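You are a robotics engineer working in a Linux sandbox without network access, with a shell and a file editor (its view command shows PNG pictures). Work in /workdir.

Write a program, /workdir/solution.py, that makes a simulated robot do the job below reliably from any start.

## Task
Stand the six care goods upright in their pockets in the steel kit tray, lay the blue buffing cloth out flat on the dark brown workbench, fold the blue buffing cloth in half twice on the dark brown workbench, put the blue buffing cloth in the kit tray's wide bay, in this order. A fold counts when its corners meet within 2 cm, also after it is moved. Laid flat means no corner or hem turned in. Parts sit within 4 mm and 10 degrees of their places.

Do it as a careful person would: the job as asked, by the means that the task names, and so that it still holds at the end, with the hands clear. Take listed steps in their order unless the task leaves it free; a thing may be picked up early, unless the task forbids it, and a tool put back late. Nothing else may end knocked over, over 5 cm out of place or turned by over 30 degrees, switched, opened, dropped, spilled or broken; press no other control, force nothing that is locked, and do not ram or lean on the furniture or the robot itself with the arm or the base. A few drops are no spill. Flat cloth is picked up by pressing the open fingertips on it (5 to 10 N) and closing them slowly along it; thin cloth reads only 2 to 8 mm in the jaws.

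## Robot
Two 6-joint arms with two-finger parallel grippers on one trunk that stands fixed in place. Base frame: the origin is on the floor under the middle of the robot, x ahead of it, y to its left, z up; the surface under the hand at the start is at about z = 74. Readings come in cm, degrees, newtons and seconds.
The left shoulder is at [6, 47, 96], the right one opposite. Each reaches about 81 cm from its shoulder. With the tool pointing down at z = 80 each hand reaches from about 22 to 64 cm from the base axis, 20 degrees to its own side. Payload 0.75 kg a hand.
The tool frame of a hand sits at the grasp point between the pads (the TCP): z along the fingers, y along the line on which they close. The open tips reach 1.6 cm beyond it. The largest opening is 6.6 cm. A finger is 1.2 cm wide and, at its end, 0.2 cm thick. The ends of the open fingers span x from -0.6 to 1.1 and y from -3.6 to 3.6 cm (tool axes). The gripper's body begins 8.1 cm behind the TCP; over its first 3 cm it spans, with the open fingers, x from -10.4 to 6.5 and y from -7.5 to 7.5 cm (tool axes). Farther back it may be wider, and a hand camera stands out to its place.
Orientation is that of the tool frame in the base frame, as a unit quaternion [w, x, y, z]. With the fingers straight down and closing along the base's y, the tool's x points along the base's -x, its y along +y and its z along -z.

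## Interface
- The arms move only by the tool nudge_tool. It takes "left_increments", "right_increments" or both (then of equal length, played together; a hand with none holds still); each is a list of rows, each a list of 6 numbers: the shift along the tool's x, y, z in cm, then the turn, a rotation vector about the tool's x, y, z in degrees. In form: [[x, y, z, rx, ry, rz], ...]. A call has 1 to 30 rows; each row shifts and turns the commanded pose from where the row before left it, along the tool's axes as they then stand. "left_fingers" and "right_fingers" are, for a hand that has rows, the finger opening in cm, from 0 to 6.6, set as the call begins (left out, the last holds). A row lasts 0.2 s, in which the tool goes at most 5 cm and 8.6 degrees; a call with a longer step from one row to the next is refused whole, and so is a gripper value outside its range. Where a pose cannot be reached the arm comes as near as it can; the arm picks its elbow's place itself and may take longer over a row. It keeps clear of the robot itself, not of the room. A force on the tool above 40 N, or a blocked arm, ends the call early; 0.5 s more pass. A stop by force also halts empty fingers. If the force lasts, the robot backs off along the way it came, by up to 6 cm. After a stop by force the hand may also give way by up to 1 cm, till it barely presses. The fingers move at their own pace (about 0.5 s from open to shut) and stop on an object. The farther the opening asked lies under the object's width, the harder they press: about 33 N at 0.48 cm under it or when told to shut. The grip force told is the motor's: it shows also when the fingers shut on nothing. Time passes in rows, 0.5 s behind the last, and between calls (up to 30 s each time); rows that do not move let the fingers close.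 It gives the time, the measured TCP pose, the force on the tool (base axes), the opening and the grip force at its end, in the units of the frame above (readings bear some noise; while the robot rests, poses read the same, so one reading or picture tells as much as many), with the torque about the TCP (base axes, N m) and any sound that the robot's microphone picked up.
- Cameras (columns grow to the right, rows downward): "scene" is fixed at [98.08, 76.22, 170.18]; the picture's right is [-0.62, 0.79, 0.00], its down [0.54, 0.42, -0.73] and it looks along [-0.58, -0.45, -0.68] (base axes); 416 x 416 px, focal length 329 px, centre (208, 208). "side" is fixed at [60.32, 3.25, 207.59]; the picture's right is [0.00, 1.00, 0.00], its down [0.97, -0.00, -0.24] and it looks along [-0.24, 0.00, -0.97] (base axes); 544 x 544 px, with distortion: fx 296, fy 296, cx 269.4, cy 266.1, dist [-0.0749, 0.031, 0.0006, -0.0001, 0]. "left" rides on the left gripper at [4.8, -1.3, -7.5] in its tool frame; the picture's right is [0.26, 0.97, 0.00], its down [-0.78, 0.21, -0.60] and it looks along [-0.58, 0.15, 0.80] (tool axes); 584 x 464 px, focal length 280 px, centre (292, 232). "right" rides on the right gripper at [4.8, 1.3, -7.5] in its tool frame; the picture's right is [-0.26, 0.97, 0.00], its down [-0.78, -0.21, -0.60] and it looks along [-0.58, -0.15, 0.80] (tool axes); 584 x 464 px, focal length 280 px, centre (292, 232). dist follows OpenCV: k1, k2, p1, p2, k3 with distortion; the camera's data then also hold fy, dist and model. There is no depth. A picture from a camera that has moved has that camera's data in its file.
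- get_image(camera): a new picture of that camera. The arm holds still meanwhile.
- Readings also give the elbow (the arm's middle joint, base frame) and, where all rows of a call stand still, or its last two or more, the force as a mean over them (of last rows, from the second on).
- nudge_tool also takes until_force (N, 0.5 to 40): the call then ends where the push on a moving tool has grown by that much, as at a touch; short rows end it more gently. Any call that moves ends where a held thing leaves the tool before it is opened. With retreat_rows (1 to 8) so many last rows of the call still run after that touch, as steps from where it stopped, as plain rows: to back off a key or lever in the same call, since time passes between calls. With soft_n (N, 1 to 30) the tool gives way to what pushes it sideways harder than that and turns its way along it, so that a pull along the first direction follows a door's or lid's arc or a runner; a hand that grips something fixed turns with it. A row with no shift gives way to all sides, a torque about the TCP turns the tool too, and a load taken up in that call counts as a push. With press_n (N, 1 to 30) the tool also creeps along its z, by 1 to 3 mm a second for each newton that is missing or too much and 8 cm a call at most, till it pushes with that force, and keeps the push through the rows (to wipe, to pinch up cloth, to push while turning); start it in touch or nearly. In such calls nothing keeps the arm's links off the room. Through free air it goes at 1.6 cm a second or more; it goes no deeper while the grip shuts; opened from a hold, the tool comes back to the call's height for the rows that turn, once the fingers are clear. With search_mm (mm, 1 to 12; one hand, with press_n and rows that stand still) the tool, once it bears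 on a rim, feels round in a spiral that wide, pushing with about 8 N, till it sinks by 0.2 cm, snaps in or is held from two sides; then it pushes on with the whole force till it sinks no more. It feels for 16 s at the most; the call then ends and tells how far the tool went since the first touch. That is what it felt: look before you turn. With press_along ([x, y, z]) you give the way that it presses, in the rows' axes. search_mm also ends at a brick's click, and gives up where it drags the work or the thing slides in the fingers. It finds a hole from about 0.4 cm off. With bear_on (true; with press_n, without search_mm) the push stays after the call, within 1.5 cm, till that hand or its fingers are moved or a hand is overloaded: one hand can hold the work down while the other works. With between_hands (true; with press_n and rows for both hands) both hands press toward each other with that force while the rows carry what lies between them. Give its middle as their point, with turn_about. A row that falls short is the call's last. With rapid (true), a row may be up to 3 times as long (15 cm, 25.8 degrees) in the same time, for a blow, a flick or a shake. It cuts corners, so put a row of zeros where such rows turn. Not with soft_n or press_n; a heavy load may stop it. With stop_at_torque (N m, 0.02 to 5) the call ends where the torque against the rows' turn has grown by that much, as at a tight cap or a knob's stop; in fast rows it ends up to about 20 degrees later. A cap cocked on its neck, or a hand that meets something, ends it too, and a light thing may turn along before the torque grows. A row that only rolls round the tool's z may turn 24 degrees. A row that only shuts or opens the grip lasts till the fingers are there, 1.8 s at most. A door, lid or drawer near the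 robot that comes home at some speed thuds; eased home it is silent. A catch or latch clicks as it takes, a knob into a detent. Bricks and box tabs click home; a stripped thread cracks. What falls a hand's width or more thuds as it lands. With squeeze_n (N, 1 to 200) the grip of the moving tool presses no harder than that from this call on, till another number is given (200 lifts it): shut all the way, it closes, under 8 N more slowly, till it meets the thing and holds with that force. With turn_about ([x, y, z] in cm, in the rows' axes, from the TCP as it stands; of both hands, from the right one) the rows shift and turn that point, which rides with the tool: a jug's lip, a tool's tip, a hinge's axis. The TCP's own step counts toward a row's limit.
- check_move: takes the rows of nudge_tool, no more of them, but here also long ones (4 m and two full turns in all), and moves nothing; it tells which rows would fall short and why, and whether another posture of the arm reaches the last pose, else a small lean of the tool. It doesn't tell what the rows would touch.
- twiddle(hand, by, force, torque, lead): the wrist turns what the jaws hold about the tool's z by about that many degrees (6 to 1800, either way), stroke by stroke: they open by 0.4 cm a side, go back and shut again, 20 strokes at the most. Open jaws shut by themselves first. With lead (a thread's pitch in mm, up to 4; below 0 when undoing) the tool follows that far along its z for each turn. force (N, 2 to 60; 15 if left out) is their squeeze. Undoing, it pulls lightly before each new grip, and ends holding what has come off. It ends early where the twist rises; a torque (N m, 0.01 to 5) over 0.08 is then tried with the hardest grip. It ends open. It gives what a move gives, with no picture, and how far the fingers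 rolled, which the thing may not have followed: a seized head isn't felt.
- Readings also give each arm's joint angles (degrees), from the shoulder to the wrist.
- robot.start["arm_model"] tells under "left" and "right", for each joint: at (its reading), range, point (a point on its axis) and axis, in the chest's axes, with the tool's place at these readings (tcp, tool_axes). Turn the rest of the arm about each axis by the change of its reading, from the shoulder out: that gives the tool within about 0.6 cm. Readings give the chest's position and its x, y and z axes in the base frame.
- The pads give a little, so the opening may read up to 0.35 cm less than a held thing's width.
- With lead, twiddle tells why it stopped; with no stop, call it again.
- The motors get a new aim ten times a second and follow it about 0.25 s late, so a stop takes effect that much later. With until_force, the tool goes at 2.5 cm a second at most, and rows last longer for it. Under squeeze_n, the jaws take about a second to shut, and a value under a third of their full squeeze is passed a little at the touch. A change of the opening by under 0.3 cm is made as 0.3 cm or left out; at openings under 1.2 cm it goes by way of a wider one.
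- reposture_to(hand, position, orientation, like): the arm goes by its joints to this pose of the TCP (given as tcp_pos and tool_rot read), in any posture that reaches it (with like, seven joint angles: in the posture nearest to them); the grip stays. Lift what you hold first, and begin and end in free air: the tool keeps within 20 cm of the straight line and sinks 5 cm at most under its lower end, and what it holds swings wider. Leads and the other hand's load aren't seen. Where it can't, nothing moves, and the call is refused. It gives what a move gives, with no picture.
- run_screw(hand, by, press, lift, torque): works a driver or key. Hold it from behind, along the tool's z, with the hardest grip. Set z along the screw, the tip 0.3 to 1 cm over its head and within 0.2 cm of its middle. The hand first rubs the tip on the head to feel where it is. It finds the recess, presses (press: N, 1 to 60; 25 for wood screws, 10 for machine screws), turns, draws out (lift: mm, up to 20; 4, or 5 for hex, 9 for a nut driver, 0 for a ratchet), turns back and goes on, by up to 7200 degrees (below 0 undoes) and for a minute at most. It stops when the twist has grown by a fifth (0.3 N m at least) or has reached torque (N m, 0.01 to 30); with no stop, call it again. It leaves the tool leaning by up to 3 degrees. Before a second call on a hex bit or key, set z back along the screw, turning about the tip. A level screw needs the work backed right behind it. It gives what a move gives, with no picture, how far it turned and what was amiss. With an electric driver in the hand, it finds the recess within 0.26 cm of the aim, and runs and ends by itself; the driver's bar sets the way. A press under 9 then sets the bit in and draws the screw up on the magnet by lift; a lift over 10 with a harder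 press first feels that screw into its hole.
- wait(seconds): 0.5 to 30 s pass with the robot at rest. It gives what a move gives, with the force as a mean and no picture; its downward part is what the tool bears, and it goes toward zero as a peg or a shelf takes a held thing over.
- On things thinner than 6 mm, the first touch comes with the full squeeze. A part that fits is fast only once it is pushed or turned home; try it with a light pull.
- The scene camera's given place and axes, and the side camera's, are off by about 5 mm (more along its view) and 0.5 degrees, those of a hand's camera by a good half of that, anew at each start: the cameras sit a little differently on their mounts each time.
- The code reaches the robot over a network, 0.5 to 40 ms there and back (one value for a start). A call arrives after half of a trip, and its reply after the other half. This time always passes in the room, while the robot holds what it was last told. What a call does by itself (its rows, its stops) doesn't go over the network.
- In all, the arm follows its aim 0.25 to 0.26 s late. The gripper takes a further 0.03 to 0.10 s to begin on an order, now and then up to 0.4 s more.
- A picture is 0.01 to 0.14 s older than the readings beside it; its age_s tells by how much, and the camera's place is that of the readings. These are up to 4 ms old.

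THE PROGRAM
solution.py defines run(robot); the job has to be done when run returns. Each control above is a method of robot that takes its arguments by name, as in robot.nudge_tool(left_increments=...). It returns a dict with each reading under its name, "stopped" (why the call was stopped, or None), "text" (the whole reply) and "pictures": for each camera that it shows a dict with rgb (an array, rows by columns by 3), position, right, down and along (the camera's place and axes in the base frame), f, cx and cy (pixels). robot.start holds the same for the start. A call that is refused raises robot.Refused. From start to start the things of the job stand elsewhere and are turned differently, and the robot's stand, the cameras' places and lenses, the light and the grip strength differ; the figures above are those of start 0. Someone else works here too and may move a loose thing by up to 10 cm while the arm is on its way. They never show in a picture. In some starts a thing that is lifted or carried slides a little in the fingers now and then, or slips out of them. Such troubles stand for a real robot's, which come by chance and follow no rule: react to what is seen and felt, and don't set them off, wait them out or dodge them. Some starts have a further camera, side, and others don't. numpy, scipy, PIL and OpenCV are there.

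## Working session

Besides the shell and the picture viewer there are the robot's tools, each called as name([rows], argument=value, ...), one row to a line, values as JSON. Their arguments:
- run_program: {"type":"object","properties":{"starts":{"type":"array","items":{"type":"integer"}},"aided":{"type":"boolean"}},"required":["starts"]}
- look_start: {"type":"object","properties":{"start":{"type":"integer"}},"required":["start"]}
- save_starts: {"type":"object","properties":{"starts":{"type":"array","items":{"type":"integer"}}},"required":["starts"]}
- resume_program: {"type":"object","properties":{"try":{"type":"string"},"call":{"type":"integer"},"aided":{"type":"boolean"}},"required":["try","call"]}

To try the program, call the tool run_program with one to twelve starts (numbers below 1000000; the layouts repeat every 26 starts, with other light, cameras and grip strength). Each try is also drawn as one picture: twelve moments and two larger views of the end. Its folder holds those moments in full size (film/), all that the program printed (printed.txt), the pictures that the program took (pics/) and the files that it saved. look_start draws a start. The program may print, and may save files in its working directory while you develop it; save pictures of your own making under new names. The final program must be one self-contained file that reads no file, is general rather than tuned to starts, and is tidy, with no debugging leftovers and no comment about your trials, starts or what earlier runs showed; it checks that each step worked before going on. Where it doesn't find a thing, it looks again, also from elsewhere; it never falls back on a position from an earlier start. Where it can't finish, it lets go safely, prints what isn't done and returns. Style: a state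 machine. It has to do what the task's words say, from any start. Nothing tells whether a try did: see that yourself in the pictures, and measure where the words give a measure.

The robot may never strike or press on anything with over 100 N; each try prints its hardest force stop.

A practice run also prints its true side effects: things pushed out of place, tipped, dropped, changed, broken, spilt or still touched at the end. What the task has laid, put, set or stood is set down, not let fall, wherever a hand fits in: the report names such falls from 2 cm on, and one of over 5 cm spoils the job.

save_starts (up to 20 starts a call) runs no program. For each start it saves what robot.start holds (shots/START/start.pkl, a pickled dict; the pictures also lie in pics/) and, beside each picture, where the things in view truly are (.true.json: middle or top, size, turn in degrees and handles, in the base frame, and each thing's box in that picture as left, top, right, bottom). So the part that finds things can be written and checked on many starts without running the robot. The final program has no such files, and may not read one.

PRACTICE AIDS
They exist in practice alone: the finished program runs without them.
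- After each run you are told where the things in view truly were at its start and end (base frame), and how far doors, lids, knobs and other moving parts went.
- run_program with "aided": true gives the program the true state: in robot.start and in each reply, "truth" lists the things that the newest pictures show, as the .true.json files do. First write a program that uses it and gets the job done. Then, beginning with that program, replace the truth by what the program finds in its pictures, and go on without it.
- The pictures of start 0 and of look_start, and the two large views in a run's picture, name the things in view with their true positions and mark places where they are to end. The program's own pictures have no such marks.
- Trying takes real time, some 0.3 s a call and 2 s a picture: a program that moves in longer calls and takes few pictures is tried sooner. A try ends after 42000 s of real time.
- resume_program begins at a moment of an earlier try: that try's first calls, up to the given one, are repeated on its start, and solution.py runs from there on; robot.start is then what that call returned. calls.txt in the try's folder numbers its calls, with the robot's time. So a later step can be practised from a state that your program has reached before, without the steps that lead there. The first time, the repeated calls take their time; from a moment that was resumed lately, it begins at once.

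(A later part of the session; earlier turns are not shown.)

```bash
cd /workdir && wc -l src/*.py && sed -n 1,200p src/j_job.py
```

```text
   201 src/a_base.py
   188 src/b_cam.py
   374 src/c_arm.py
   297 src/d_tray.py
    36 src/dev.py
    86 src/dev2.py
   157 src/dev3.py
   239 src/e_goods.py
   388 src/f_plan.py
   297 src/g_sheet.py
   551 src/h_hold.py
   352 src/i_lay.py
   482 src/j_job.py
   481 src/k_cloth.py
  4129 total


# ---------------------------------------------------------------- the job

# x, y, z, heading of the camera, lean
SURVEY_POSES = ((42, 20, 106, -25, 20), (40, 50, 106, 10, 20), (40, 8, 108, -90, 10), (34, 8, 108, -150, -15))
MORE_SURVEY_POSES = ((50, 35, 104, 0, 10), (36, 50, 106, -90, 0), (40, 20, 106, 90, 0), (36, 30, 106, 180, -10))
RIGHT_POSES = ((40, -12, 104, 45, 0), (36, -25, 102, -40, -10), (40, -14, 102, 140, 0), (44, -4, 100, 30, 30),
               (34, -18, 106, -110, 0))


class Machine:
    """A state machine. Each state is a method that returns the next one; after trouble, `recover` names it."""

    def __init__(self, body):
        self.body, self.attempts = body, collections.Counter()
        self.left, self.right = self.arms = body.arms

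    def run(self, state):
        while state:
            print("%5.0f s  %s" % (self.body.clock, state.__name__))
            try:
                state = state()
            except Exception as trouble:
                print("Trouble: %s" % trouble)
                state = self.recover(state)

    def attempt(self, what, limit):
        """Count a try at something; false once it has been tried too often."""
        self.attempts[what] += 1
        return self.attempts[what] <= limit


class Job(Machine):
    """Gets to know the bench and the arms, and stands the goods in their pockets."""

    def __init__(self, robot):
        super().__init__(Body(robot))
        self.calibration = self.world = self.grain = self.blank = None
        self.transfer = self.held = self.raking = self.tray_home = self.tray_goal = None
        self.troubled = set()

    def visit(self, arm, poses):
        """Look from those of the poses, all high above the bench, that are in reach."""
        views = []
        for x, y, z, yaw, lean in poses:
            q = arm.joints_for(Pose([x, y, z], pointing_down(yaw, lean)), np.zeros(6))
            if q is not None:
                self.body.travel(arm, q, fingers=OPEN)
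                views.append(self.body.look(arm))
        return views

    # getting to know the bench and the arms

    def wake(self):
        for arm in self.body.arms:
            self.body.synchronise(arm)
        return self.find_tray

    @staticmethod
    def calibrated(arm):
        return arm.mount is not arm.given_mount

    def guess_tray(self):
        """The tray's rough place by the fixed cameras, or by the left hand's if they do not show it well."""
        for arm in self.body.arms:
            self.body.park(arm)
        guesses = [search_tray(self.body.picture(camera)) for camera in self.body.fixed_cameras]
        if max(score for score, _ in guesses) < 0.3 or not self.attempt("tray by the fixed cameras", 2):
            self.attempts["tray by the fixed cameras"] = 0
            guesses = [search_tray(view) for view in self.visit(self.left, MORE_SURVEY_POSES)]
        return max(guesses, key=lambda guess: guess[0])[1]

    def find_tray(self):
        for arm in self.body.arms:
            arm.errors[:] = 0
        self.calibration = Calibration(self.body.arms, self.guess_tray())
        return self.calibrate_left

    def calibrate_left(self):
        """Learn the left arm's faults from how it sees the tray from several sides."""
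        arm, calibration = self.left, self.calibration
        self.blank = self.body.look(arm)
        views, options, good = [self.blank], calibration.viewpoints(arm, self.blank), 0
        while good < 5:
            if not options or len(views) > good + 3:
                raise Trouble("the tray is not where it was seen")
            q, _ = options.pop(int(np.argmax([calibration.gain(arm, *option) for option in options])))
            self.body.travel(arm, q, fingers=OPEN)
            views.append(self.body.look(arm))
            align_view(views[-1], calibration.tray)
            share, information = fit_view(views[-1], calibration.tray)
            good += share > 0.7 and calibration.add(arm, views[-1], information)
        arm.mount = fit_mount(arm, views)
        self.world = World(calibration.tray)
        return self.survey

    def calibrate_right(self):
        """Learn the right arm's faults from the bench's mottle, as the left hand's camera charted it."""
        arm = self.right
        self.body.park(self.left)
        views, good = self.visit(arm, RIGHT_POSES), 0
        for view in views:
            view.pose = arm.camera_at(view.q)[0]
            matches, information = fit_to_bench(view, self.grain)
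            good += matches >= 12 and self.calibration.add(arm, view, information, of_tray=False)
        if good < 3:
            raise Trouble("the right hand's camera does not know the bench again")
        arm.mount = fit_mount(arm, views)
        self.body.park(arm)
        return self.choose

    def locate_tray(self):
        """Look at the whole tray with the empty left hand, and find it anew if it has been moved. Returns the view."""
        arm, world = self.left, self.world
        self.body.park(self.right)
        for tries in range(4):
            places = list(itertools.islice(arm.viewpoints(world.tray.apply([STRIP / 2, 0, FOAM]), (28, 33, 38), 87), 8))
            if not places:
                break
            self.body.travel(arm, places[tries * 3 % len(places)], fingers=OPEN)
            view = self.body.look(arm)
            world.tray_touched()
            if world.track_tray(view):
                return view
            world.move_tray(search_tray(view, world.tray.p[:2] - 34, world.tray.p[:2] + 34)[1])
            world.tray_touched(3)
            if world.track_tray(view):
                return view
            world.move_tray(self.guess_tray())
        raise Trouble("the tray is not found")

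    # the goods

    def seated(self, view, pocket):
        """How well a view shows a good standing in its pocket, from 0 to 1."""
        thing = self.world.in_pocket(pocket)
        miss = thing.pose.twist_to(thing.fit(view, np.eye(3), (0.2, 0.2, 0.4, 2, 2, 2), 0.5).pose)
        P('  seated', pocket, '%.2f %.2f' % (thing.score, thing.sharpness), miss)
        return thing.score * (norm(miss[:2]) < 0.7 and miss[2] < 0.6 and norm(miss[3:5]) < 9)

    def occupant(self, views, pocket):
        """The good that the views show at a pocket: seated in it, or loose and caught on its edge; or None."""
        world, thing = self.world, self.world.in_pocket(pocket, True)
        views = [world.unblocked(view, thing) for view in views]
        views = [view for view in views if view.shows(view.project(thing.points[thing.points[:, 2] > FOAM])).mean() > 0.5][:3]
        scores = [self.seated(view, pocket) for view in views]
        if views and min(scores) < 0.8:
            for view in views:
                tilted = caught(thing, view)
                rivals = [tilted.at(tilted.pose).fit(other, np.eye(3), (0.2, 0.2, 0.4, 2, 2, 2), 0.5).score for other in views]
                P('  caught', np.round(rivals, 2), thing.pose.twist_to(tilted.pose))
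                if tilted.pose.R[2, 2] < 0.985 and np.mean(rivals) > max(np.mean(scores) + 0.1, 0.6):
                    return Thing(thing.kind, tilted.pose)
        known = any(other.pocket == pocket and other.checked for other in world.things)
        return thing if max(scores, default=known) > (0.3 if known else 0.62) else None

    def identify(self, views):
        """Work out from the views which goods stand in their pockets and where the others are."""
        world = self.world
        world.things = list(filter(None, [self.occupant(views, pocket) for pocket in range(len(POCKETS))]))
        for name, kind in KINDS.items():
            placed = [thing for thing in world.things if thing.kind is kind]
            lacking, loose = sum(pocket[0] == name for pocket in POCKETS) - len(placed), []
            for upright in (True, False):
                if sum(thing.score > 0.8 for thing in loose) < lacking:
                    for level, view in itertools.product((BENCH, FLOOR, FOAM), views):
                        loose += spot(view, kind, lambda p: world.on_bench(p) and world.level_at(p) == level, level, upright)
                    loose = distinct([thing for thing in loose if thing.score > 0.6
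                                      and all(norm(thing.middle - other.middle) > 3 for other in placed)], views)
            world.things += loose[:lacking]

    def survey(self):
        """Find the tray and all the goods, in their pockets or not."""
        views = [self.locate_tray()] + self.visit(self.left, SURVEY_POSES)
        if self.grain is None:
            grains = [bench_grain(view) for view in views]
            self.grain = sum(grain for grain, _ in grains) / np.maximum(sum(bare for _, bare in grains), 1)
        self.identify(views)
        if len(self.world.things) < len(POCKETS):
            views += self.visit(self.left, MORE_SURVEY_POSES)
            self.identify(views)
        self.world.chart(views)
        for t in self.world.things: P(t.kind.name, t.pocket, round(t.score, 2), t.middle, round(heading(t.pose.R[:, 0])), t.upright)  #D
        return self.choose if self.calibrated(self.right) else self.calibrate_right

    def choose(self):
        loose = [thing for thing in self.world.things if thing.pocket is None and self.attempts[thing.kind.name] < 20]
        self.transfer = plan_next(self.world, self.body.arms, loose)
        if self.transfer is None:
            self.raking = next(filter(None, (plan_raking(self.world, self.left, thing) for thing in loose if not thing.upright)), None)
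            if self.raking and self.attempt("rake", 6):
                return self.rake
            done = sum(thing.pocket is not None for thing in self.world.things) == len(POCKETS)
            return self.slide_tray if done or not self.attempt("look for more goods", 2) else self.survey
        self.attempts[self.transfer.thing.kind.name] += 1
        t = self.transfer; P('PLAN', t.thing.kind.name, t.arm.side, 'lean', t.lean, 'askew', t.askew, 'width', t.width, 'pocket', t.pocket, t.thing.middle, '->', t.target.p, 'cost %.1f' % t.cost)  #D
        return self.approach

    def rake(self):
```

```bash
cd /workdir && sed -n 200,482p src/j_job.py
```

```text
    def rake(self):
        """Draw a fallen thing out to where the fingers can close on it."""
        body, arm = self.body, self.left
        above, near, *stroke, clear = self.raking
        P('RAKE', near.p, clear.p)
        body.park(self.right)
        body.travel(arm, arm.joints_for(above, np.zeros(6)), 85, 1.0)
        body.move(arm, [near], 2.0)
        body.settle([arm], 0.25)
        body.move(arm, stroke, 0.4, free=False)
        body.move(arm, [clear], 2.0, free=False)
        return self.survey

    def approach(self):
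        """Bring the open hand near the thing and look at it closely."""
        transfer, body = self.transfer, self.body
        arm, thing = transfer.arm, transfer.thing
        body.park(body.other(arm))
        body.rise(arm)
        body.travel(arm, transfer.viewpoint(self.blank), 85, transfer.wide)
        view = body.look(arm)
        before = thing.pose  #D
        postures = (True, False) if thing.kind in self.troubled else (thing.upright,)
        others = [other for upright in postures
                  for other in spot(view, thing.kind, lambda p: norm(p - thing.middle) < 4, thing.points[:, 2].min(), upright)
                  if min(self.world.things, key=lambda known: norm(flat(known.middle - other.middle))) is thing]
        thing.refit(view)
        P('  close look %.2f' % thing.score, before.twist_to(thing.pose), [(round(o.score, 2), round(o.sharpness, 2), o.upright) for o in others])
        best = max([thing] + others, key=lambda one: one.score + 0.1 * one.sharpness + 0.04 * (one is thing))
        if best is not thing and best.score > 0.7:
            thing.pose = best.pose
            return self.choose
        if thing.score < 0.55:
            raise Trouble("the %s is not where it was seen" % thing.kind.name)
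        if any(arm.joints_for(tool, transfer.joints) is None for tool in transfer.way_in()):
            return self.choose
        return self.grip

    def grip(self):
        """Lower the fingers round the thing, shut them and lift it a little."""
        transfer, body = self.transfer, self.body
        arm, thing = transfer.arm, transfer.thing
        high, standoff, tool = transfer.way_in()
        body.travel(arm, arm.joints_for(high, transfer.joints), 85)
        body.move(arm, [standoff], 2.0)
        body.settle([arm], 0.4)
        view = body.look(arm)
        P('  standoff %.2f %.2f' % (view.shows(view.project(thing.points)).mean(), thing.agreement(view)))
        if view.shows(view.project(thing.points)).mean() > 0.5 and thing.agreement(view) < 0.35:
            raise Trouble("the %s is not under the hand" % thing.kind.name)
        body.move(arm, [tool], 1.0)
        before = thing.pose  #D
        thing.fit(body.look(arm), np.eye(3), (1, 1, 0.2, 0.3, 0.3, 5 * bool(thing.kind.symmetry) + 0.1), 0.6)
        P('  at grasp %.2f %.2f' % (thing.score, thing.sharpness), before.twist_to(thing.pose), 'tool miss', arm.tool.twist_to(thing.pose @ transfer.approach))
        if thing.score < 0.45:
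            raise Trouble("the %s is not between the fingers" % thing.kind.name)
        tool = thing.pose @ transfer.approach
        if norm(arm.tool.p - tool.p) > 0.3 and arm.joints_for(tool) is not None:
            body.move(arm, [tool], 0.6, free=False)
            body.settle([arm], 0.3)
        body.fingers([arm], 0.0, squeeze_n=thing.kind.squeeze)
        P('  gripped', arm.opening, arm.grip, arm.tool.twist_to(tool))
        if not transfer.width - 0.6 < arm.opening < transfer.width + 0.5 + abs(transfer.askew) / 20:
            raise Trouble("the fingers did not close on the %s" % thing.kind.name)
        if transfer.askew:
            thing.pose = resting(thing.kind, about_z(transfer.askew) @ thing.pose.R, thing.middle[:2]).pose
            return self.release
        self.held = transfer.grasp.inverse()
        body.move(arm, [arm.tool_at(arm.goal).shifted(3.0 * UP)], 1.0, free=False)
        self.look_at_held()
        return self.carry

    def holds(self):
        return self.held is not None and self.transfer.arm.opening > self.transfer.width - 0.7

    def look_at_held(self, pocket=None):
        """Measure how the thing sits in the fingers, also with its foot in a pocket; returns the view."""
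        arm, kind = self.transfer.arm, self.transfer.thing.kind
        if not self.holds():
            raise Trouble("the %s has left the fingers" % kind.name)
        view, tool = self.body.look(arm), arm.tool
        thing = Thing(kind, None, pocket).at(tool @ self.held).refit_held(view, tool)
        before = self.held  #D
        if thing.score > 0.45:
            self.held = tool.inverse() @ thing.pose
        LOG[-1]['held'] = (kind.name, thing.pose.p, thing.pose.R)
        P('  held %.2f %.2f' % (thing.score, thing.sharpness), before.twist_to(self.held), arm.opening)
        view.hide(thing.points, 5)
        return view

    def carry(self):
        transfer = self.transfer
        arm = transfer.arm
        end = (transfer.target @ self.held.inverse()).shifted((3.6 if transfer.pocket is not None else 2.0) * UP)
        joints = arm.line(transfer.path(self.world, arm.tool_at(arm.goal), end, self.held), 2.2)
        if joints is None:
            high = arm.joints_for(end.shifted(6 * UP), np.zeros(6))
            if high is None:
                raise Trouble("the %s hand cannot carry the %s there" % (arm.side, transfer.thing.kind.name))
            self.body.rise(arm, 90)
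            self.body.travel(arm, high, 90)
            self.body.move(arm, [end], 2.0)
        else:
            self.body.follow({arm: joints})
        return self.set_down if transfer.pocket is None else self.seat

    def set_down(self):
        """Stand the held thing on the bench."""
        transfer, body = self.transfer, self.body
        arm, kind = transfer.arm, transfer.thing.kind
        self.look_at_held()
        tool = transfer.target @ self.held.inverse()
        if self.world.gaps(tool.apply(gripper_cloud(transfer.width)), transfer.thing).min() < -0.5:
            raise Trouble("the %s has swung round in the fingers" % kind.name)
        body.move(arm, [tool.shifted(1.0 * UP)], 1.2)
        body.settle([arm], 0.3)
        body.move(arm, [tool.shifted(-0.35 * UP)], 0.4, free=False)
        transfer.thing.pose = resting(kind, transfer.target.R, (arm.tool @ self.held).apply(kind.middle)[:2]).pose
        P('  set down', (arm.tool @ self.held).p, arm.force)
        return self.release

    def seat(self):
        """Line the held thing up over its pocket by sight and ease it in, a corner first.

        Where it catches on the edge, it leans away from there, and the next try goes a little that way."""
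        transfer, body, world = self.transfer, self.body, self.world
        arm, place = transfer.arm, world.tray.inverse() @ transfer.target
        tool_for = lambda pose: seat @ pose.shifted(aside) @ self.held.inverse()
        straight = lambda height: tool_for(Pose(height * UP, np.eye(3)))
        height = lambda: seat.local((arm.tool @ self.held).p)[2]
        lean = lambda: flat((seat.inverse() @ arm.tool @ self.held).R[:, 2])
        seat, aside = transfer.target, np.zeros(3)
        for tries in range(5):
            world.tray_touched(1.0 if tries else 0.5)
            sighting = world.track_tray(self.look_at_held())
            for rise in (7, 12):
                if (not sighting or sighting[1] > 0.12) and arm.joints_for(straight(rise)) is not None:
                    body.move(arm, [straight(rise)], 2.0)
                    sighting = world.track_tray(self.look_at_held()) or sighting
            if not sighting:
                raise Trouble("the tray is not where it was seen")
            seat, transfer.target = sighting[0] @ place, world.tray @ place
            entries = transfer.entries(world, self.held)
            if not entries:
                break
            above, *inward = entries[tries // 2 % len(entries)]
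            body.move(arm, [tool_for(above.shifted(0.8 * UP))], 1.6)
            body.move(arm, [tool_for(above)], 0.5)
            sighting = world.track_tray(self.look_at_held()) or sighting
            seat = sighting[0] @ place
            P('  ABOVE', len(entries), turn_of(above.R), (seat.inverse() @ arm.tool @ self.held).twist_to(above), 'doubt %.2f' % sighting[1])
            body.move(arm, [tool_for(inward[0])], 0.3, free=False)
            P('  DIP', (seat.inverse() @ arm.tool @ self.held).twist_to(inward[0]), arm.force)
            body.move(arm, [tool_for(pose) for pose in inward[1:]], 0.35, free=False)
            self.look_at_held(transfer.pocket)
            P('  UPRIGHT', (seat.inverse() @ arm.tool @ self.held).twist_to(inward[-1]), arm.force)
            if height() < 1.55 and norm(lean()) < 0.17:
                lowest = max(0.05, FOAM + 0.1 - straight(0).apply(finger_points(1, 0))[:, 2].min())
                body.move(arm, [straight(0.7), straight(min(lowest, 0.7))], 0.4, free=False)
                P('  HOME %.2f' % lowest, (seat.inverse() @ arm.tool @ self.held).p, arm.force)
                self.look_at_held(transfer.pocket)
                if height() < lowest + 0.7 and norm(lean()) < 0.17:
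                    transfer.thing.pose, transfer.thing.pocket = transfer.target, transfer.pocket
                    return self.release
            if norm(lean()) > 0.12:
                aside = np.clip(aside + 0.22 * unit(lean()), -0.4, 0.4)
            body.move(arm, [arm.tool_at(arm.goal).shifted(2.4 * UP)], 0.6, free=False)
        raise Trouble("the %s does not go into its pocket" % transfer.thing.kind.name)

    def release(self):
        """Let go and back off; what was put in a pocket is checked."""
        transfer, body = self.transfer, self.body
        arm = transfer.arm
        body.fingers([arm], transfer.wide if transfer.pocket is None else transfer.loose)
        self.held = None
        body.move(arm, [transfer.standoff(arm.tool_at(arm.goal))], 1.2, free=False)
        body.rise(arm)
        if transfer.pocket is not None:
            body.fingers([arm], OPEN)
            close = body.look(arm)
            views = (close, self.locate_tray())
            P('  TRUE', [(t['centre'], t['yaw'], t['tilt']) for t in true(transfer.thing.kind.name)], self.world.tray.p)
            found = self.occupant(views, transfer.pocket)
            if found is None:
                raise Trouble("the %s does not sit in its pocket" % transfer.thing.kind.name)
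            self.world.things[self.world.things.index(transfer.thing)] = found
        return self.choose

    def put_aside(self):
        """Stand the held thing somewhere on the bench, or else lay it there, to be taken anew."""
        transfer = copy.copy(self.transfer)
        arm = transfer.arm
        foot = (arm.tool @ self.held).apply(transfer.thing.kind.points)[:, 2].min()
        self.body.move(arm, [arm.tool_at(arm.goal).shifted(max(RIM + 0.4 - foot, 0) * UP)], 0.8, free=False)
        self.look_at_held()
        transfer.thing.pose, transfer.joints = arm.tool @ self.held, arm.goal
        transfer.grasp = transfer.approach = self.held.inverse()
        R = transfer.thing.pose.R
        for posture in (np.eye(3), turn(np.degrees(np.arcsin(R[2, 2])) * unit(np.cross(UP, R[:, 2]))) @ R):
            plan = plan_standing(self.world, [transfer], posture, self.left.shoulder[:2])
            if plan:
                self.transfer = plan
                return self.carry
        return self.let_down

    def let_down(self):
        """Lower the held thing onto whatever is under it."""
        transfer, held, self.held = self.transfer, self.held, None
        tool = transfer.arm.tool_at(transfer.arm.goal)
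        points = tool.apply(np.vstack([gripper_cloud(transfer.width), held.apply(transfer.thing.kind.points)]))
        depth = next(depth for depth in itertools.count(0, 0.3) if self.world.gaps(points - depth * UP, transfer.thing).min() < 0.3)
        self.body.move(transfer.arm, [tool.shifted(-depth * UP)], 1.0, free=False)
        return self.back_off

    # room for the cloth

    def make_way(self):
        """A tray that stands between the arms leaves them little room for the cloth; it goes aside, as far as the bench allows."""
        tray = self.world.tray
        rows = np.arange(tray.p[1], 80, 0.5)
        bare = [on_chart(self.world.bare, box_points(np.arange(26, 70, 0.5), (y,), (0,))).mean() > 0.2 for y in rows]
        distance = min(29, rows[np.argmin(bare)] - 15.5) - tray.p[1]
        pockets_on_left = tray.R[1, 0] < -0.5
        if distance > 3 and not pockets_on_left:
            self.tray_home, self.tray_goal = tray.p, tray.p + vec(0, distance, 0)
        return self.slide_tray

    def tidy_up(self):
        """See that the goods still stand in their pockets, and the tray in its own place."""
        self.tray_goal = self.tray_home
        return self.survey

    def slide_tray(self):
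        """Push the tray toward its goal, if it has one, with both fingertips on its left wall."""
        if self.tray_goal is None:
            return None
        self.locate_tray()
        body, arm, tray = self.body, self.left, self.world.tray
        left = max(np.vstack([tray.R.T, -tray.R.T]), key=lambda axis: axis[1])
        distance = (self.tray_goal - tray.p) @ left
        P('SLIDE', tray.p, heading(tray.R[:, 0]), distance)
        if abs(distance) < 1.5 or not self.attempt("slide the tray", 8):
            return None
        wall = np.abs(left @ tray.R[:, :2]) @ TRAY_HALF
        way, end = np.sign(distance) * left, abs(distance)
        above, *poses = (reaching(arm, tray.p + wall * left + along * way + (FLOOR + height) * UP, pointing_down(heading(-left)))
                         for along, height in ((-3, 11), (-3, 1), (end - 0.7, 1), (end - 2.5, 1), (end - 2.5, 11)))
        body.travel(arm, arm.joints_for(above, np.zeros(6)), 85, OPEN)
        body.move(arm, poses, 0.9, free=False)
        return self.slide_tray

    # when a step fails

    def recover(self, state):
        going_on = self.attempt("trouble", 30)
        if self.transfer and state != self.approach:
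            self.troubled.add(self.transfer.thing.kind)
        if self.holds():
            return self.put_aside if going_on and state != self.put_aside else self.let_down
        return self.back_off if going_on else None

    def let_go(self):
        """Open the hand that worked last, and lift both hands clear."""
        self.held = None
        for arm in self.body.arms:
            if arm.tool.p[2] < 90 and self.transfer and arm is self.transfer.arm:
                self.body.fingers([arm], max(arm.opening, self.transfer.loose))
            self.body.rise(arm)

    def back_off(self):
        self.let_go()
        return self.survey if self.world else self.find_tray

    def withdraw(self):
        self.let_go()
        for arm in self.body.arms:
            self.body.park(arm)

    def undone(self):
        filled = [thing.pocket for thing in self.world.things] if self.world else []
        astray = self.tray_home is not None and norm(self.world.tray.p - self.tray_home) > 4
        return (["stand the %s in its pocket" % pocket[0] for number, pocket in enumerate(POCKETS) if number not in filled]
                + ["slide the tray back"] * int(astray))
```

```bash
cd /workdir && cat src/k_cloth.py
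```

```text
CLOTH_STEPS = ["lay the cloth out flat", "fold it in half", "fold it in half again", "put it in the wide bay"]
LAYINGS, PATIENCE = 200, 15000.0
MEETING, CURL, TUCK = 2.0, 0.9, 1.2


class ClothJob(Machine):
    """Goes through the cloth's steps, looking at it after each. `done` counts those that hold; a spoilt one sets it back."""

    def __init__(self, job):
        super().__init__(job.body)
        self.job, self.world, self.began = job, job.world, time.monotonic()
        self.hands = Hands(job.body, job.calibration)
        self.lookouts, self.sheet, self.done, self.holds, self.last_held = [], None, 0, [None], None
        self.expected = CLOTH_POINTS[::8, ::8][self.world.to_cloth[::8, ::8] < 2]
        self.open_side = self.open_end = np.zeros(3)
        self.white = self.covered = self.tucked = None

    def tries(self, step):
        """Count a try at a step. Returns how many there have been since the cloth was last laid out."""
        self.attempts[step, self.attempts["laying"]] += 1
        return self.attempts[step, self.attempts["laying"]]

    def effort(self):
        """What share is spent of the layings, or of the seconds, that the cloth may take."""
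        return min(max(self.attempts["laying"] / LAYINGS, (time.monotonic() - self.began) / PATIENCE), 1)

    def may_lay(self):
        return self.effort() < 1 and self.attempt("laying", LAYINGS)

    # looking

    def find_lookouts(self):
        """Joints at which either hand looks down on the bench from high above, each with the view that it would have."""
        for arm in self.arms:
            for x, y, yaw, lean in itertools.product(range(26, 60, 8), range(-25, 66, 10), (0, -90), (0, 18)):
                q = arm.joints_for(Pose((x, y * arm.sign, 106), pointing_down(yaw * arm.sign, lean)), np.zeros(6))
                if q is not None:
                    self.lookouts.append((arm, q, self.hands.outlook(arm, q)))

    def survey(self, wanted):
        """Look from above until the wanted points and the cloth's whole outline are charted. Returns the views."""
        sheet, views = Sheet(self.world), []
        for _ in range(12):
            groups = [wanted] if sheet.outline is None else [wanted, sheet.outline[::8], sheet.unseen()[::4]]
            points = np.vstack(groups)
            lacking = lambda shown: over(1, shown / 0.013)
            before = lacking(on_chart(sheet.sharpness, points))
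            gains = [over(before, lacking(sharpness(view, points))).sum() * (1 - norm(arm.tool.p - view.pose.p) / 200)
                     for arm, _, view in self.lookouts]
            if max(gains) < (0.5 if len(sheet.unseen()) else 2 + 0.02 * len(wanted)):
                break
            arm, q, _ = self.lookouts[int(np.argmax(gains))]
            self.body.park(self.body.other(arm))
            self.body.rise(arm)
            self.body.travel(arm, q, fingers=OPEN)
            views.append(self.body.look(arm))
            sheet.add(views[-1])
        self.sheet = sheet
        return views

    def chart_bench(self):
        """Find the cloth, and where the bench has room for it."""
        if not self.lookouts:
            self.find_lookouts()
        self.job.locate_tray()
        wanted = box_points(np.arange(20, 74, 2.5), np.arange(-58, max(self.world.tray.p[1], 20) + 15 * self.attempts["search"], 2.5), (BENCH,))
        views = self.survey(wanted)
        if self.sheet.outline is None:
            if not self.attempt("search", 3):
                return None
            return self.chart_bench
        self.world.chart_rim(views)
        self.world.chart_room(views, self.sheet.mask > 0)
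        return self.decide

    def inspect(self):
        self.survey(self.expected)
        return self.chart_bench if self.sheet.outline is None else self.decide

    def close_up(self, view, height):
        """The cloth as a single view shows it."""
        sheet = Sheet(self.world, [view], height, self.sheet.on_steel)
        if sheet.outline is None:
            raise Trouble("the cloth does not lie where it was seen")
        return sheet

    def lies_as(self, size, limits, corner=None):
        """Whether the cloth fills a rectangle of that size, within limits on how it strays."""
        strays = self.sheet.strays(size, corner or self.sheet.corner)
        P('  shape', self.sheet.rectangle()[1], np.round(strays, 2))
        return (strays < limits).all()

    def lies_flat(self, limits):
        return self.lies_as(vec(WIDTH, LENGTH), limits, self.sheet.hems_meet)

    def decide(self):
        """Go on from the last step whose result the bench shows."""
        self.expected = CLOTH_POINTS[::8, ::8][self.sheet.depth[::8, ::8] > -1]
        CLOTH('decide')
        SHOW(self)
        if self.done == 1 and self.lies_flat((1.55, 2.2, 1.4)):
            return self.fold_once
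        if self.done == 2 and self.lies_as(vec(WIDTH / 2, LENGTH), (1.5, 1.5, 2.8)) and self.creased_evenly():
            return self.fold_again
        if self.done == 3 and self.lies_as(vec(WIDTH / 2, LENGTH / 2), (1.8, 2.0, 2.5)):
            return self.stow
        self.done = 0
        return self.pull if self.open_end.any() else self.flatten

    def flatten(self):
        """Choose what brings the cloth nearer to lying flat.

        What neither wiping nor grooming opens, or outlasts layings, is tucked under. Failing all else, begin afresh."""
        sheet, turned = self.sheet, self.holds[-1] == "over"
        in_a_row = lambda *kinds: len(list(itertools.takewhile(kinds.__contains__, reversed(self.holds))))
        rolled = sheet.share > 0.8 and min(sheet.evenness(left) for left in (-1, 1)) < (0.35 if sheet.share > 0.96 else 0.5)
        P('  share %.2f even %.2f %.2f' % (sheet.share, sheet.evenness(1), sheet.evenness(-1)))
        if rolled and sheet.share > 0.88 and self.tries("wiping") == 1:
            return self.wipe
        if not rolled and self.tucked is None and self.lies_flat((1.4, 2.8 if turned else 4.6, 1.6)) and self.tries("grooming") <= 3:
            return self.groom
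        if turned:
            return self.spread
        if in_a_row("hem", "again", "over") >= 11:
            return self.pull
        return self.turn_over if rolled or self.tucked or sheet.share > 0.8 and in_a_row("again") >= 3 else self.spread

    def creased_evenly(self):
        """Whether the strip's crease lies on the cloth's middle line at both ends, so that its layers are equally wide."""
        frame = self.sheet.rectangle()[0]
        far = np.sign(frame.R[:, 0] @ self.open_side)
        return all([self.sheet.creased_on_line(self.sheet.corner(-far, left)[0], far * frame.R[:, 0], -left * frame.R[:, 1]) for left in (-1, 1)])

    def expect(self, lay, depth, length):
        self.expected = lay.frame.apply(box_points(*[np.arange(-size / 2, size / 2, 2.0) for size in (depth, length)], (0,)))

    def make_room(self, state):
        """The hands cannot go on where the cloth lies: begin again with `state`, and shun that place."""
        P('TROUBLE cramped', self.sheet.rectangle()[0].p)
        self.world.cramped.append(self.sheet.rectangle()[0].p)
        self.done = 0
        return state

    # laying it flat

    def take(self, carry, marks, guide=None):
        """Pinch the cloth with each hand in turn, after it has sighted it round a mark. Returns the carry as it is held."""
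        hands, pinches = self.hands, {}
        self.done, self.tucked = 0, None
        order = sorted(zip(carry.pinches, marks), key=lambda pair: norm(pair[0].arm.tool.p - pair[0].point))
        self.body.park(self.body.other(order[0][0].arm))
        for pinch, mark in order:
            inward = (carry.middle if carry.behind is None else carry.behind) - pinch.point
            shift = hands.sight_line(self.sheet, pinch, mark, guide) if guide else hands.sight(self.sheet, pinch, mark)
            pinches[pinch.arm] = hands.pinch(pinch.shifted(shift), inward, guide)
        return Carry([pinches[arm] for arm in carry.arms], carry.behind)

    def spread(self):
        """Take the cloth by a long hem if one shows, else by its far ends, and lay it out.

        The same hold would leave the same flaws, so it changes from round to round."""
        if not self.may_lay():
            return None
        world, sheet = self.world, self.sheet
        share, last = sheet.share, self.holds[-1]
        doubtful = 6.5 if share > 0.62 else {"ends": 6.5, "hem": 3}.get(last, 5) if share > 0.36 else 0
        doubtful *= self.holds[-5:] != ["hem"] * 5
        hems = [entry for entry in long_hems(sheet, None if last in ("corner", "ends") else self.last_held)
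                if entry[0] < doubtful + 4 * (share > 0.85)][:3]
        P('SPREAD area %.2f' % share, [(round(d, 1), a[:2].round(), b[:2].round()) for d, a, b in hems[:3]])
        drawn_out = last == "corner" or last != "ends" and norm(np.subtract(*far_ends(sheet))) > 42
        if not hems and not drawn_out:
            return self.pull
        plans = (plan_spreading(world, self.arms, sheet, ends, True, turned) for turned in (False, True) for _, *ends in hems)
        plan = next(filter(None, plans), None)
        hold = "ends" if plan is None else "over" if plan.turned else "again" if share > 0.8 else "hem"
        if hems and plan is None:
            self.make_room(None)
        plan = plan or plan_spreading(world, self.arms, sheet, far_ends(sheet), False)
        return self.make_room(self.pull) if plan is None else self.lay_out(plan, hold)

    def turn_over(self):
        """Lay the cloth with its other face up. What curls downward tucks under at each landing; turned up, it opens."""
        if not self.may_lay():
            return None
        plans = (plan_spreading(self.world, self.arms, self.sheet, ends, True, True) for doubt, *ends in long_hems(self.sheet, None)[:3] if doubt < 9)
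        plan = next(filter(None, plans), None)
        return self.spread if plan is None else self.lay_out(plan, "over")

    def lay_out(self, plan, hold):
        """Take the cloth in both hands, stretch it and lay it down trailing."""
        hands, lay = self.hands, plan.lay
        P(' plan', plan.ends[0][:2], plan.ends[1][:2], [(p.point[:2], round(p.yaw), p.lean) for p in plan.carry.pinches], 'lay', lay.frame.p[:2], round(heading(lay.frame.R[:, 0])), lay.way, 'hang', lay.hang, 'cost %.1f' % lay.cost, hold)
        carry = self.take(plan.carry, plan.ends)
        self.open_side = np.zeros(3)
        self.expect(lay, lay.hang + 2, plan.most + 3)
        hands.carry(carry, lay.lifting(carry, plan.least))
        span = hands.stretch(carry, 1.2 if plan.most - plan.least < 10 else 2.2, plan.most)
        self.holds.append(hold)
        self.last_held = lay.frame.apply((lay.end, 0, 0))
        *lowering, landing = lay.lowering(carry, span)
        if hold == "over":
            hands.carry(carry, lowering + [landing + vec(0, 0, 0.8, 0, 0)], 2.0)
        else:
            hands.carry(carry, lowering, 2.0)
            hands.iron(lay.ironing(carry, span))
        hands.let_go(carry, 4.5)
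        return self.inspect

    def pull(self):
        """Take the cloth by a corner, to draw it out."""
        if not self.may_lay():
            return None
        sheet = self.sheet
        middle = sheet.outline.mean(0)
        places = sorted(sheet.true_corners(), key=lambda place: (middle - place) @ (self.open_side + self.open_end))
        self.open_side = self.open_end = np.zeros(3)
        found = Drawing(self.world, self.arms).hold_for(sheet, places + far_ends(sheet) + [middle])
        if found is None:
            raise Trouble("neither hand reaches the cloth")
        place, carry = found
        P('PULL', place[:2], carry.arms[0].side, round(carry.pinches[0].yaw))
        return self.draw_out(self.take(carry, [place]))

    def draw_out(self, carry):
        """Lay the cloth that hangs from one hand out long on the open bench."""
        hands, lay = self.hands, Drawing(self.world, self.arms).lay_for(carry)
        if lay is None:
            raise Trouble("there is no room to draw the cloth out")
        self.expect(lay, 48, 24)
        hands.carry(carry, high_lifting(carry, lay))
        self.holds.append("corner")
        hands.carry(carry, lay.lowering(carry, 0)[:-1], 2.0)
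        hands.iron(lay.ironing(carry, 0))
        hands.let_go(carry, 4.5)
        return self.inspect

    def groom(self):
        """Look closely at each corner, and mend those that are turned in."""
        sheet, missing = self.sheet, []
        frame = sheet.rectangle()[0]
        for arm, far in itertools.product(sorted(self.arms, key=lambda arm: norm(arm.tool.p - frame.p)), (1, -1)):
            corner, ways = sheet.hems_meet(far, arm.sign)[0], -(frame.R[:, 1::-1] * (arm.sign, far)).T
            view, shift = self.hands.glance(sheet, arm, corner, ways)
            missing.append(self.mend(arm, view, corner + shift, ways, sheet.white_hems(far, arm.sign)))
        CLOTH('groomed')
        self.tucked = max(missing) >= TUCK
        if not self.tucked:
            self.done, self.holds = 1, [None]
        return self.inspect

    def mend(self, arm, view, corner, ways, white):
        """Sweep out and crimp the corner that a view shows, if it is turned in or stands up. Returns how much of it is then missing.

        A corner with one white hem curls most readily, and is crimped in any case."""
        hands, inward = self.hands, unit(ways.sum(0))
        corner, missing = self.close_up(view, 0.15).turned_in(corner, ways, white)
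        CORNER('seen', arm, corner, inward, missing)
        if missing >= CURL:
            hands.pat(self.world, arm, corner, inward, min(2 * missing + 2.4, 11))
        if missing >= CURL or white.sum() == 1:
            hands.crimp(self.world, arm, corner, inward)
            corner, missing = self.close_up(hands.look_from(arm, view.q), 0.15).turned_in(corner, ways, white)
            CORNER('crimped', arm, corner, inward, missing)
        return missing

    def wipe(self):
        """Hold the cloth down with one hand, and wipe its less even end outward with the other."""
        sheet, hands = self.sheet, self.hands
        frame, size = sheet.rectangle()
        arm, holder = sorted(self.arms, key=lambda arm: sheet.evenness(arm.sign))
        pins = (Pinch(self.world, holder, frame.apply((0, y * holder.sign, 0)), heading(frame.R[:, 0]) + facing)
                for y in (13, 10) for facing in (90, -90))
        pin = min(pins, key=lambda pin: pin.cost)
        self.body.park(arm)
        hands.set_down_on(pin, OPEN, 8)
        for x in (0, 9.5, -9.5):
            hem = frame.apply((x, arm.sign * (LENGTH - size[1] / 2), 0))
            hands.trace(self.world, arm, hem, unit(pin.point - hem), ((11, 1.1), (11, 0.05), (0, 0.05)))
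        self.body.rise(holder)
        return self.inspect

    # folding it and putting it away

    def fold_once(self):
        """Lift the cloth by the middles of its short hems, so that its halves hang together, and lay it down as a strip.

        The half that ends beneath also makes the crease's loop, so it gets a little more of the width."""
        plan = self.tries("first fold") <= 3 and plan_first_fold(self.world, self.arms, self.sheet)
        if not plan:
            return self.make_room(self.spread)
        middles, carry, lay = plan
        P('FOLD1', [(p.point[:2], round(p.yaw), p.lean) for p in carry.pinches], 'lay', lay.frame.p[:2], round(heading(lay.frame.R[:, 0])), lay.way, 'cost %.1f' % lay.cost)
        carry = self.take(carry, middles, functools.partial(self.sheet.to_middle, -0.22 * lay.way))
        self.expect(lay, WIDTH / 2 + 3, LENGTH + 3)
        self.hands.carry(carry, lay.lifting(carry, carry.station[4]))
        span = self.hands.stretch(carry, 1.2, carry.station[4] + 2.5)
        self.hands.carry(carry, lay.lowering(carry, span), 2.0)
        self.hands.let_go(carry, 3.0)
        self.done, self.white = 2, self.sheet.white_hems(-lay.way, 1)
        self.last_held = lay.frame.apply((lay.end, 0, 0))
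        self.open_side = -lay.way * lay.frame.R[:, 0]
        return self.inspect

    def fold_again(self):
        """Take the strip's right end by its faces and turn it over onto the left end, looking at the corners there before and after."""
        sheet, hands, arm = self.sheet, self.hands, self.right
        frame = sheet.rectangle()[0]
        far = np.sign(frame.R[:, 0] @ self.open_side)
        side, corners = far * frame.R[:, 0], [sheet.corner(far, left)[0] for left in (-1, 1)]
        grip = self.tries("second fold") <= 3 and plan_second_fold(self.world, arm, corners, side)
        if not grip:
            return self.make_room(self.spread)
        ends = []
        for corner, left in zip(corners[::-1], (1, -1)):
            ways = np.array([-left * grip.inward, -side])
            view, shift = hands.glance(sheet, arm, corner, ways)
            layers = self.neaten(arm, view, corner + shift, ways, self.white ^ (left < 0, False), 0.35, held=False)
            if layers.apart() > MEETING - 0.4:
                self.done = 0
                return self.spread
            ends.append((layers, corner + shift, ways, view.q))
        (lower, corner, ways, joints), (turned, *_) = ends
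        grip = hands.take_by_faces(sheet, grip, 0.175)
        self.done, self.open_end, self.white = 0, grip.inward, ~self.white
        self.turn_end_over(grip, corner)
        self.expected = self.expected[(self.expected - frame.p) @ grip.inward > -2]
        upper = self.neaten(arm, hands.look_from(arm, joints), lower.outer, ways, self.white, 0.6)
        self.covered = np.maximum(over(ways @ (lower.top - upper.top), (0.3, 0.4)), over(turned.gaps, (1.0, 0.3)))
        P('FOLD2 covered', self.covered, 'gaps', upper.gaps)
        if self.corners_meet(upper, 0.05):
            self.done = 3
        return self.inspect

    def turn_end_over(self, grip, corner):
        """Lay the strip's held end on the corner at its other end. That slides a little meanwhile, so look for it before landing."""
        arm, along = grip.arm, unit(corner - grip.corner)
        self.body.move(arm, folding_over(grip, corner)[0][:-2], 2.0, free=False)
        tip = arm.tool.apply(FINGERTIP)
        ahead = hem_ahead(self.body.look(arm), tip, along)
        LOG[-1].update(tag='fly short', target=(corner, -along, grip.side)); P('  rest', ahead and ahead + (tip - corner) @ along); CLOTH('short', grip, False)
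        if ahead:
            corner = corner + (ahead + (tip - corner) @ along) * along
        laying, leaving = folding_over(grip, corner)
        self.hands.lay_down(arm, laying[-2:], leaving)

    def neaten(self, arm, view, corner, ways, white, height, held=True):
        """Pat down the open corner that a view shows lying so high, and try harder while it stands up. Returns its layers then.

        Its hem is smoothed first where it was `held`."""
        hands, layers, inward = self.hands, self.close_up(view, height).layers(corner, ways, white), unit(ways.sum(0))
        LOG[-1].update(tag='after' if held else 'before', white=white, ways=ways, at=corner, height=height); LAYERS('laid' if held else 'before', layers, ways)
        for again in range(3):
            if not layers.flap and (norm(layers.gaps) > 3.2 or (again or not held) and layers.bend < STRAIGHT):
                break
            top = layers.outer + 0.5 * ways.sum(0) if layers.flap else layers.top
            if again == 2 or held and not again:
                hands.smooth_along(self.world, arm, top + (1.5, 5.5 - 0.45 * again) @ ways, ways[1])
            if again == 1 and not layers.flap:
                hands.crimp(self.world, arm, top, inward)
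            else:
                hands.pat(self.world, arm, top + (height - 0.2) * UP, inward, 4.2 + 6.5 * again * layers.flap)
            layers = self.close_up(hands.look_from(arm, view.q), height).layers(corner, ways, white)
            LOG[-1].update(tag='after' if held else 'before', white=white, ways=ways, at=corner, height=height); LAYERS('patted' if held else 'before', layers, ways)
        return layers

    def corners_meet(self, layers, margin):
        """Whether they do, with a margin for the picture's error while there is time to do better."""
        print("The four corners lie within %.1f cm." % layers.apart(self.covered))
        return layers.apart(self.covered) < MEETING - margin * (1 - self.effort() ** 2)

    def open_corner(self):
        """The folded cloth's open corner, the direction from its open end inward, and that toward its open side."""
        frame = self.sheet.rectangle()[0]
        far, left = np.sign(frame.R[:, 0] @ self.open_side), np.sign(frame.R[:, 1] @ self.open_end)
        return self.sheet.corner(far, left)[0], -left * frame.R[:, 1], far * frame.R[:, 0]

    def stow(self):
        """Take the folded cloth by its faces near its open corner and lay it in the bay. The grip changes from try to try."""
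        body, hands, arm = self.body, self.hands, self.left
        tries = self.tries("stow")
        if tries > 6:
            return self.make_room(self.pull)
        self.job.locate_tray()
        (corner, inward, side), (inset, deeper) = self.open_corner(), ((5.1, 0.3), (5.5, 0.0), (5.9, 0.6))[tries % 3]
        found = tries != 4 and plan_stowing_cloth(self.world, self.arms, corner + deeper * inward, inward, side, inset)
        if not found:
            return self.drag
        grip, plan = found
        P('STOW', grip.corner[:2], grip.facing, grip.askew, grip.stroker.side, grip.stroke.lean, 'chi', np.cross(grip.side, grip.inward)[2])
        grip = hands.take_by_faces(self.sheet, grip, 0.355)
        self.done = 0
        body.move(arm, plan.carrying, 2.5, free=False)
        body.wait(1.0)
        P('  opening', arm.opening)
        if arm.opening < 0.325:
            raise Trouble("a layer has left the fingers")
        hands.lay_down(arm, plan.laying, plan.leaving)
        self.open_side, self.open_end = (about_z(plan.spin) @ way for way in (self.open_side, self.open_end))
        return self.check_bay

    def drag(self):
        """Slide the folded cloth over the bench to where the hands have room to take it."""
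        pinches = plan_dragging(self.world, self.arms, *self.open_corner())
        if pinches is None:
            return self.make_room(self.pull)
        first, last = pinches[0], pinches[-1]
        P('DRAG', first.arm.side, first.point[:2], last.point[:2], round(last.yaw - first.yaw))
        self.body.park(self.body.other(first.arm))
        self.hands.set_down_on(first, OPEN)
        self.hands.stroke(pinches, 4)
        spin = about_z(last.yaw - first.yaw)
        self.open_side, self.open_end = spin @ self.open_side, spin @ self.open_end
        self.expected = last.point + (self.expected - first.point) @ spin.T
        return self.inspect

    def check_bay(self):
        """The job is done if the cloth lies within the bay with its corners together."""
        self.job.locate_tray()
        tray = self.world.tray
        points = tray.apply(box_points(BAY + np.linspace(-10, 10, 7), np.linspace(-12, 12, 7), (FLOOR,)))
        self.expected = points
        self.sheet = Sheet(self.world, [self.hands.look_from(self.left, self.hands.overlook(self.left, points, clear=87))], 1.2, True)
        LOG[-1]['tag'] = 'bay'
        CLOTH('FINAL')
        if self.sheet.outline is None:
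            return self.inspect
        beyond = np.abs(tray.local(self.sheet.outline)[:, :2] - (BAY, 0)) - (BAY - STRIP_EDGE, TRAY_HALF[1])
        P('BAY beyond', beyond.max(0))
        if beyond.max() < 0.8 and self.lies_as(vec(WIDTH / 2, LENGTH / 2), (2.0, 2.0, 2.5)):
            corner, inward, side = self.open_corner()
            ways = np.array([inward, -side])
            view = self.hands.look_from(self.left, self.hands.beside_corner(self.left, corner + UP, ways))
            layers = self.neaten(self.left, view, corner, ways, self.white, 1.0)
            if self.corners_meet(layers, 0.5) and not OPT.get('again'):
                self.done = 4
                return None
        return self.inspect

    # when a step fails

    def recover(self, state):
        if self.attempt("trouble", 150) and self.effort() < 1:
            return self.back_off
        return None if state == self.hands.put_back else self.hands.put_back

    def back_off(self):
        """Lay down what the hands still hold, and look again."""
        body, hands = self.body, self.hands
        holders = [arm for arm in self.arms if hands.holding(arm)]
        pinch = hands.pinches.pop(holders[0], None) if len(holders) == 1 else None
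        if pinch and pinch.arm.tool.p[2] > BENCH + 12:
            free = body.other(pinch.arm)
            with contextlib.suppress(Slip):
                body.set_fingers([free], OPEN)
            body.park(free)
            carry = Carry([pinch], pinch.point - vec(0, 20 * pinch.arm.sign, 0))
            carry.station[2] = BENCH + 38
            return self.draw_out(carry)
        hands.put_back()
        return self.inspect

    def undone(self):
        return CLOTH_STEPS[self.done:]


def run(robot):
    goods = Job(robot)
    goods.run(goods.wake)
    cloth_undone = CLOTH_STEPS
    if goods.calibrated(goods.right) and all(thing.pocket is not None for thing in goods.world.things):
        goods.run(goods.make_way)
        cloth = ClothJob(goods)
        cloth.run(cloth.chart_bench)
        cloth_undone = cloth.undone()
        goods.run(goods.tidy_up)
    goods.run(goods.withdraw)
    undone = goods.undone() + cloth_undone
    print("Not done: %s." % "; ".join(undone) if undone else "The job is done.")
```

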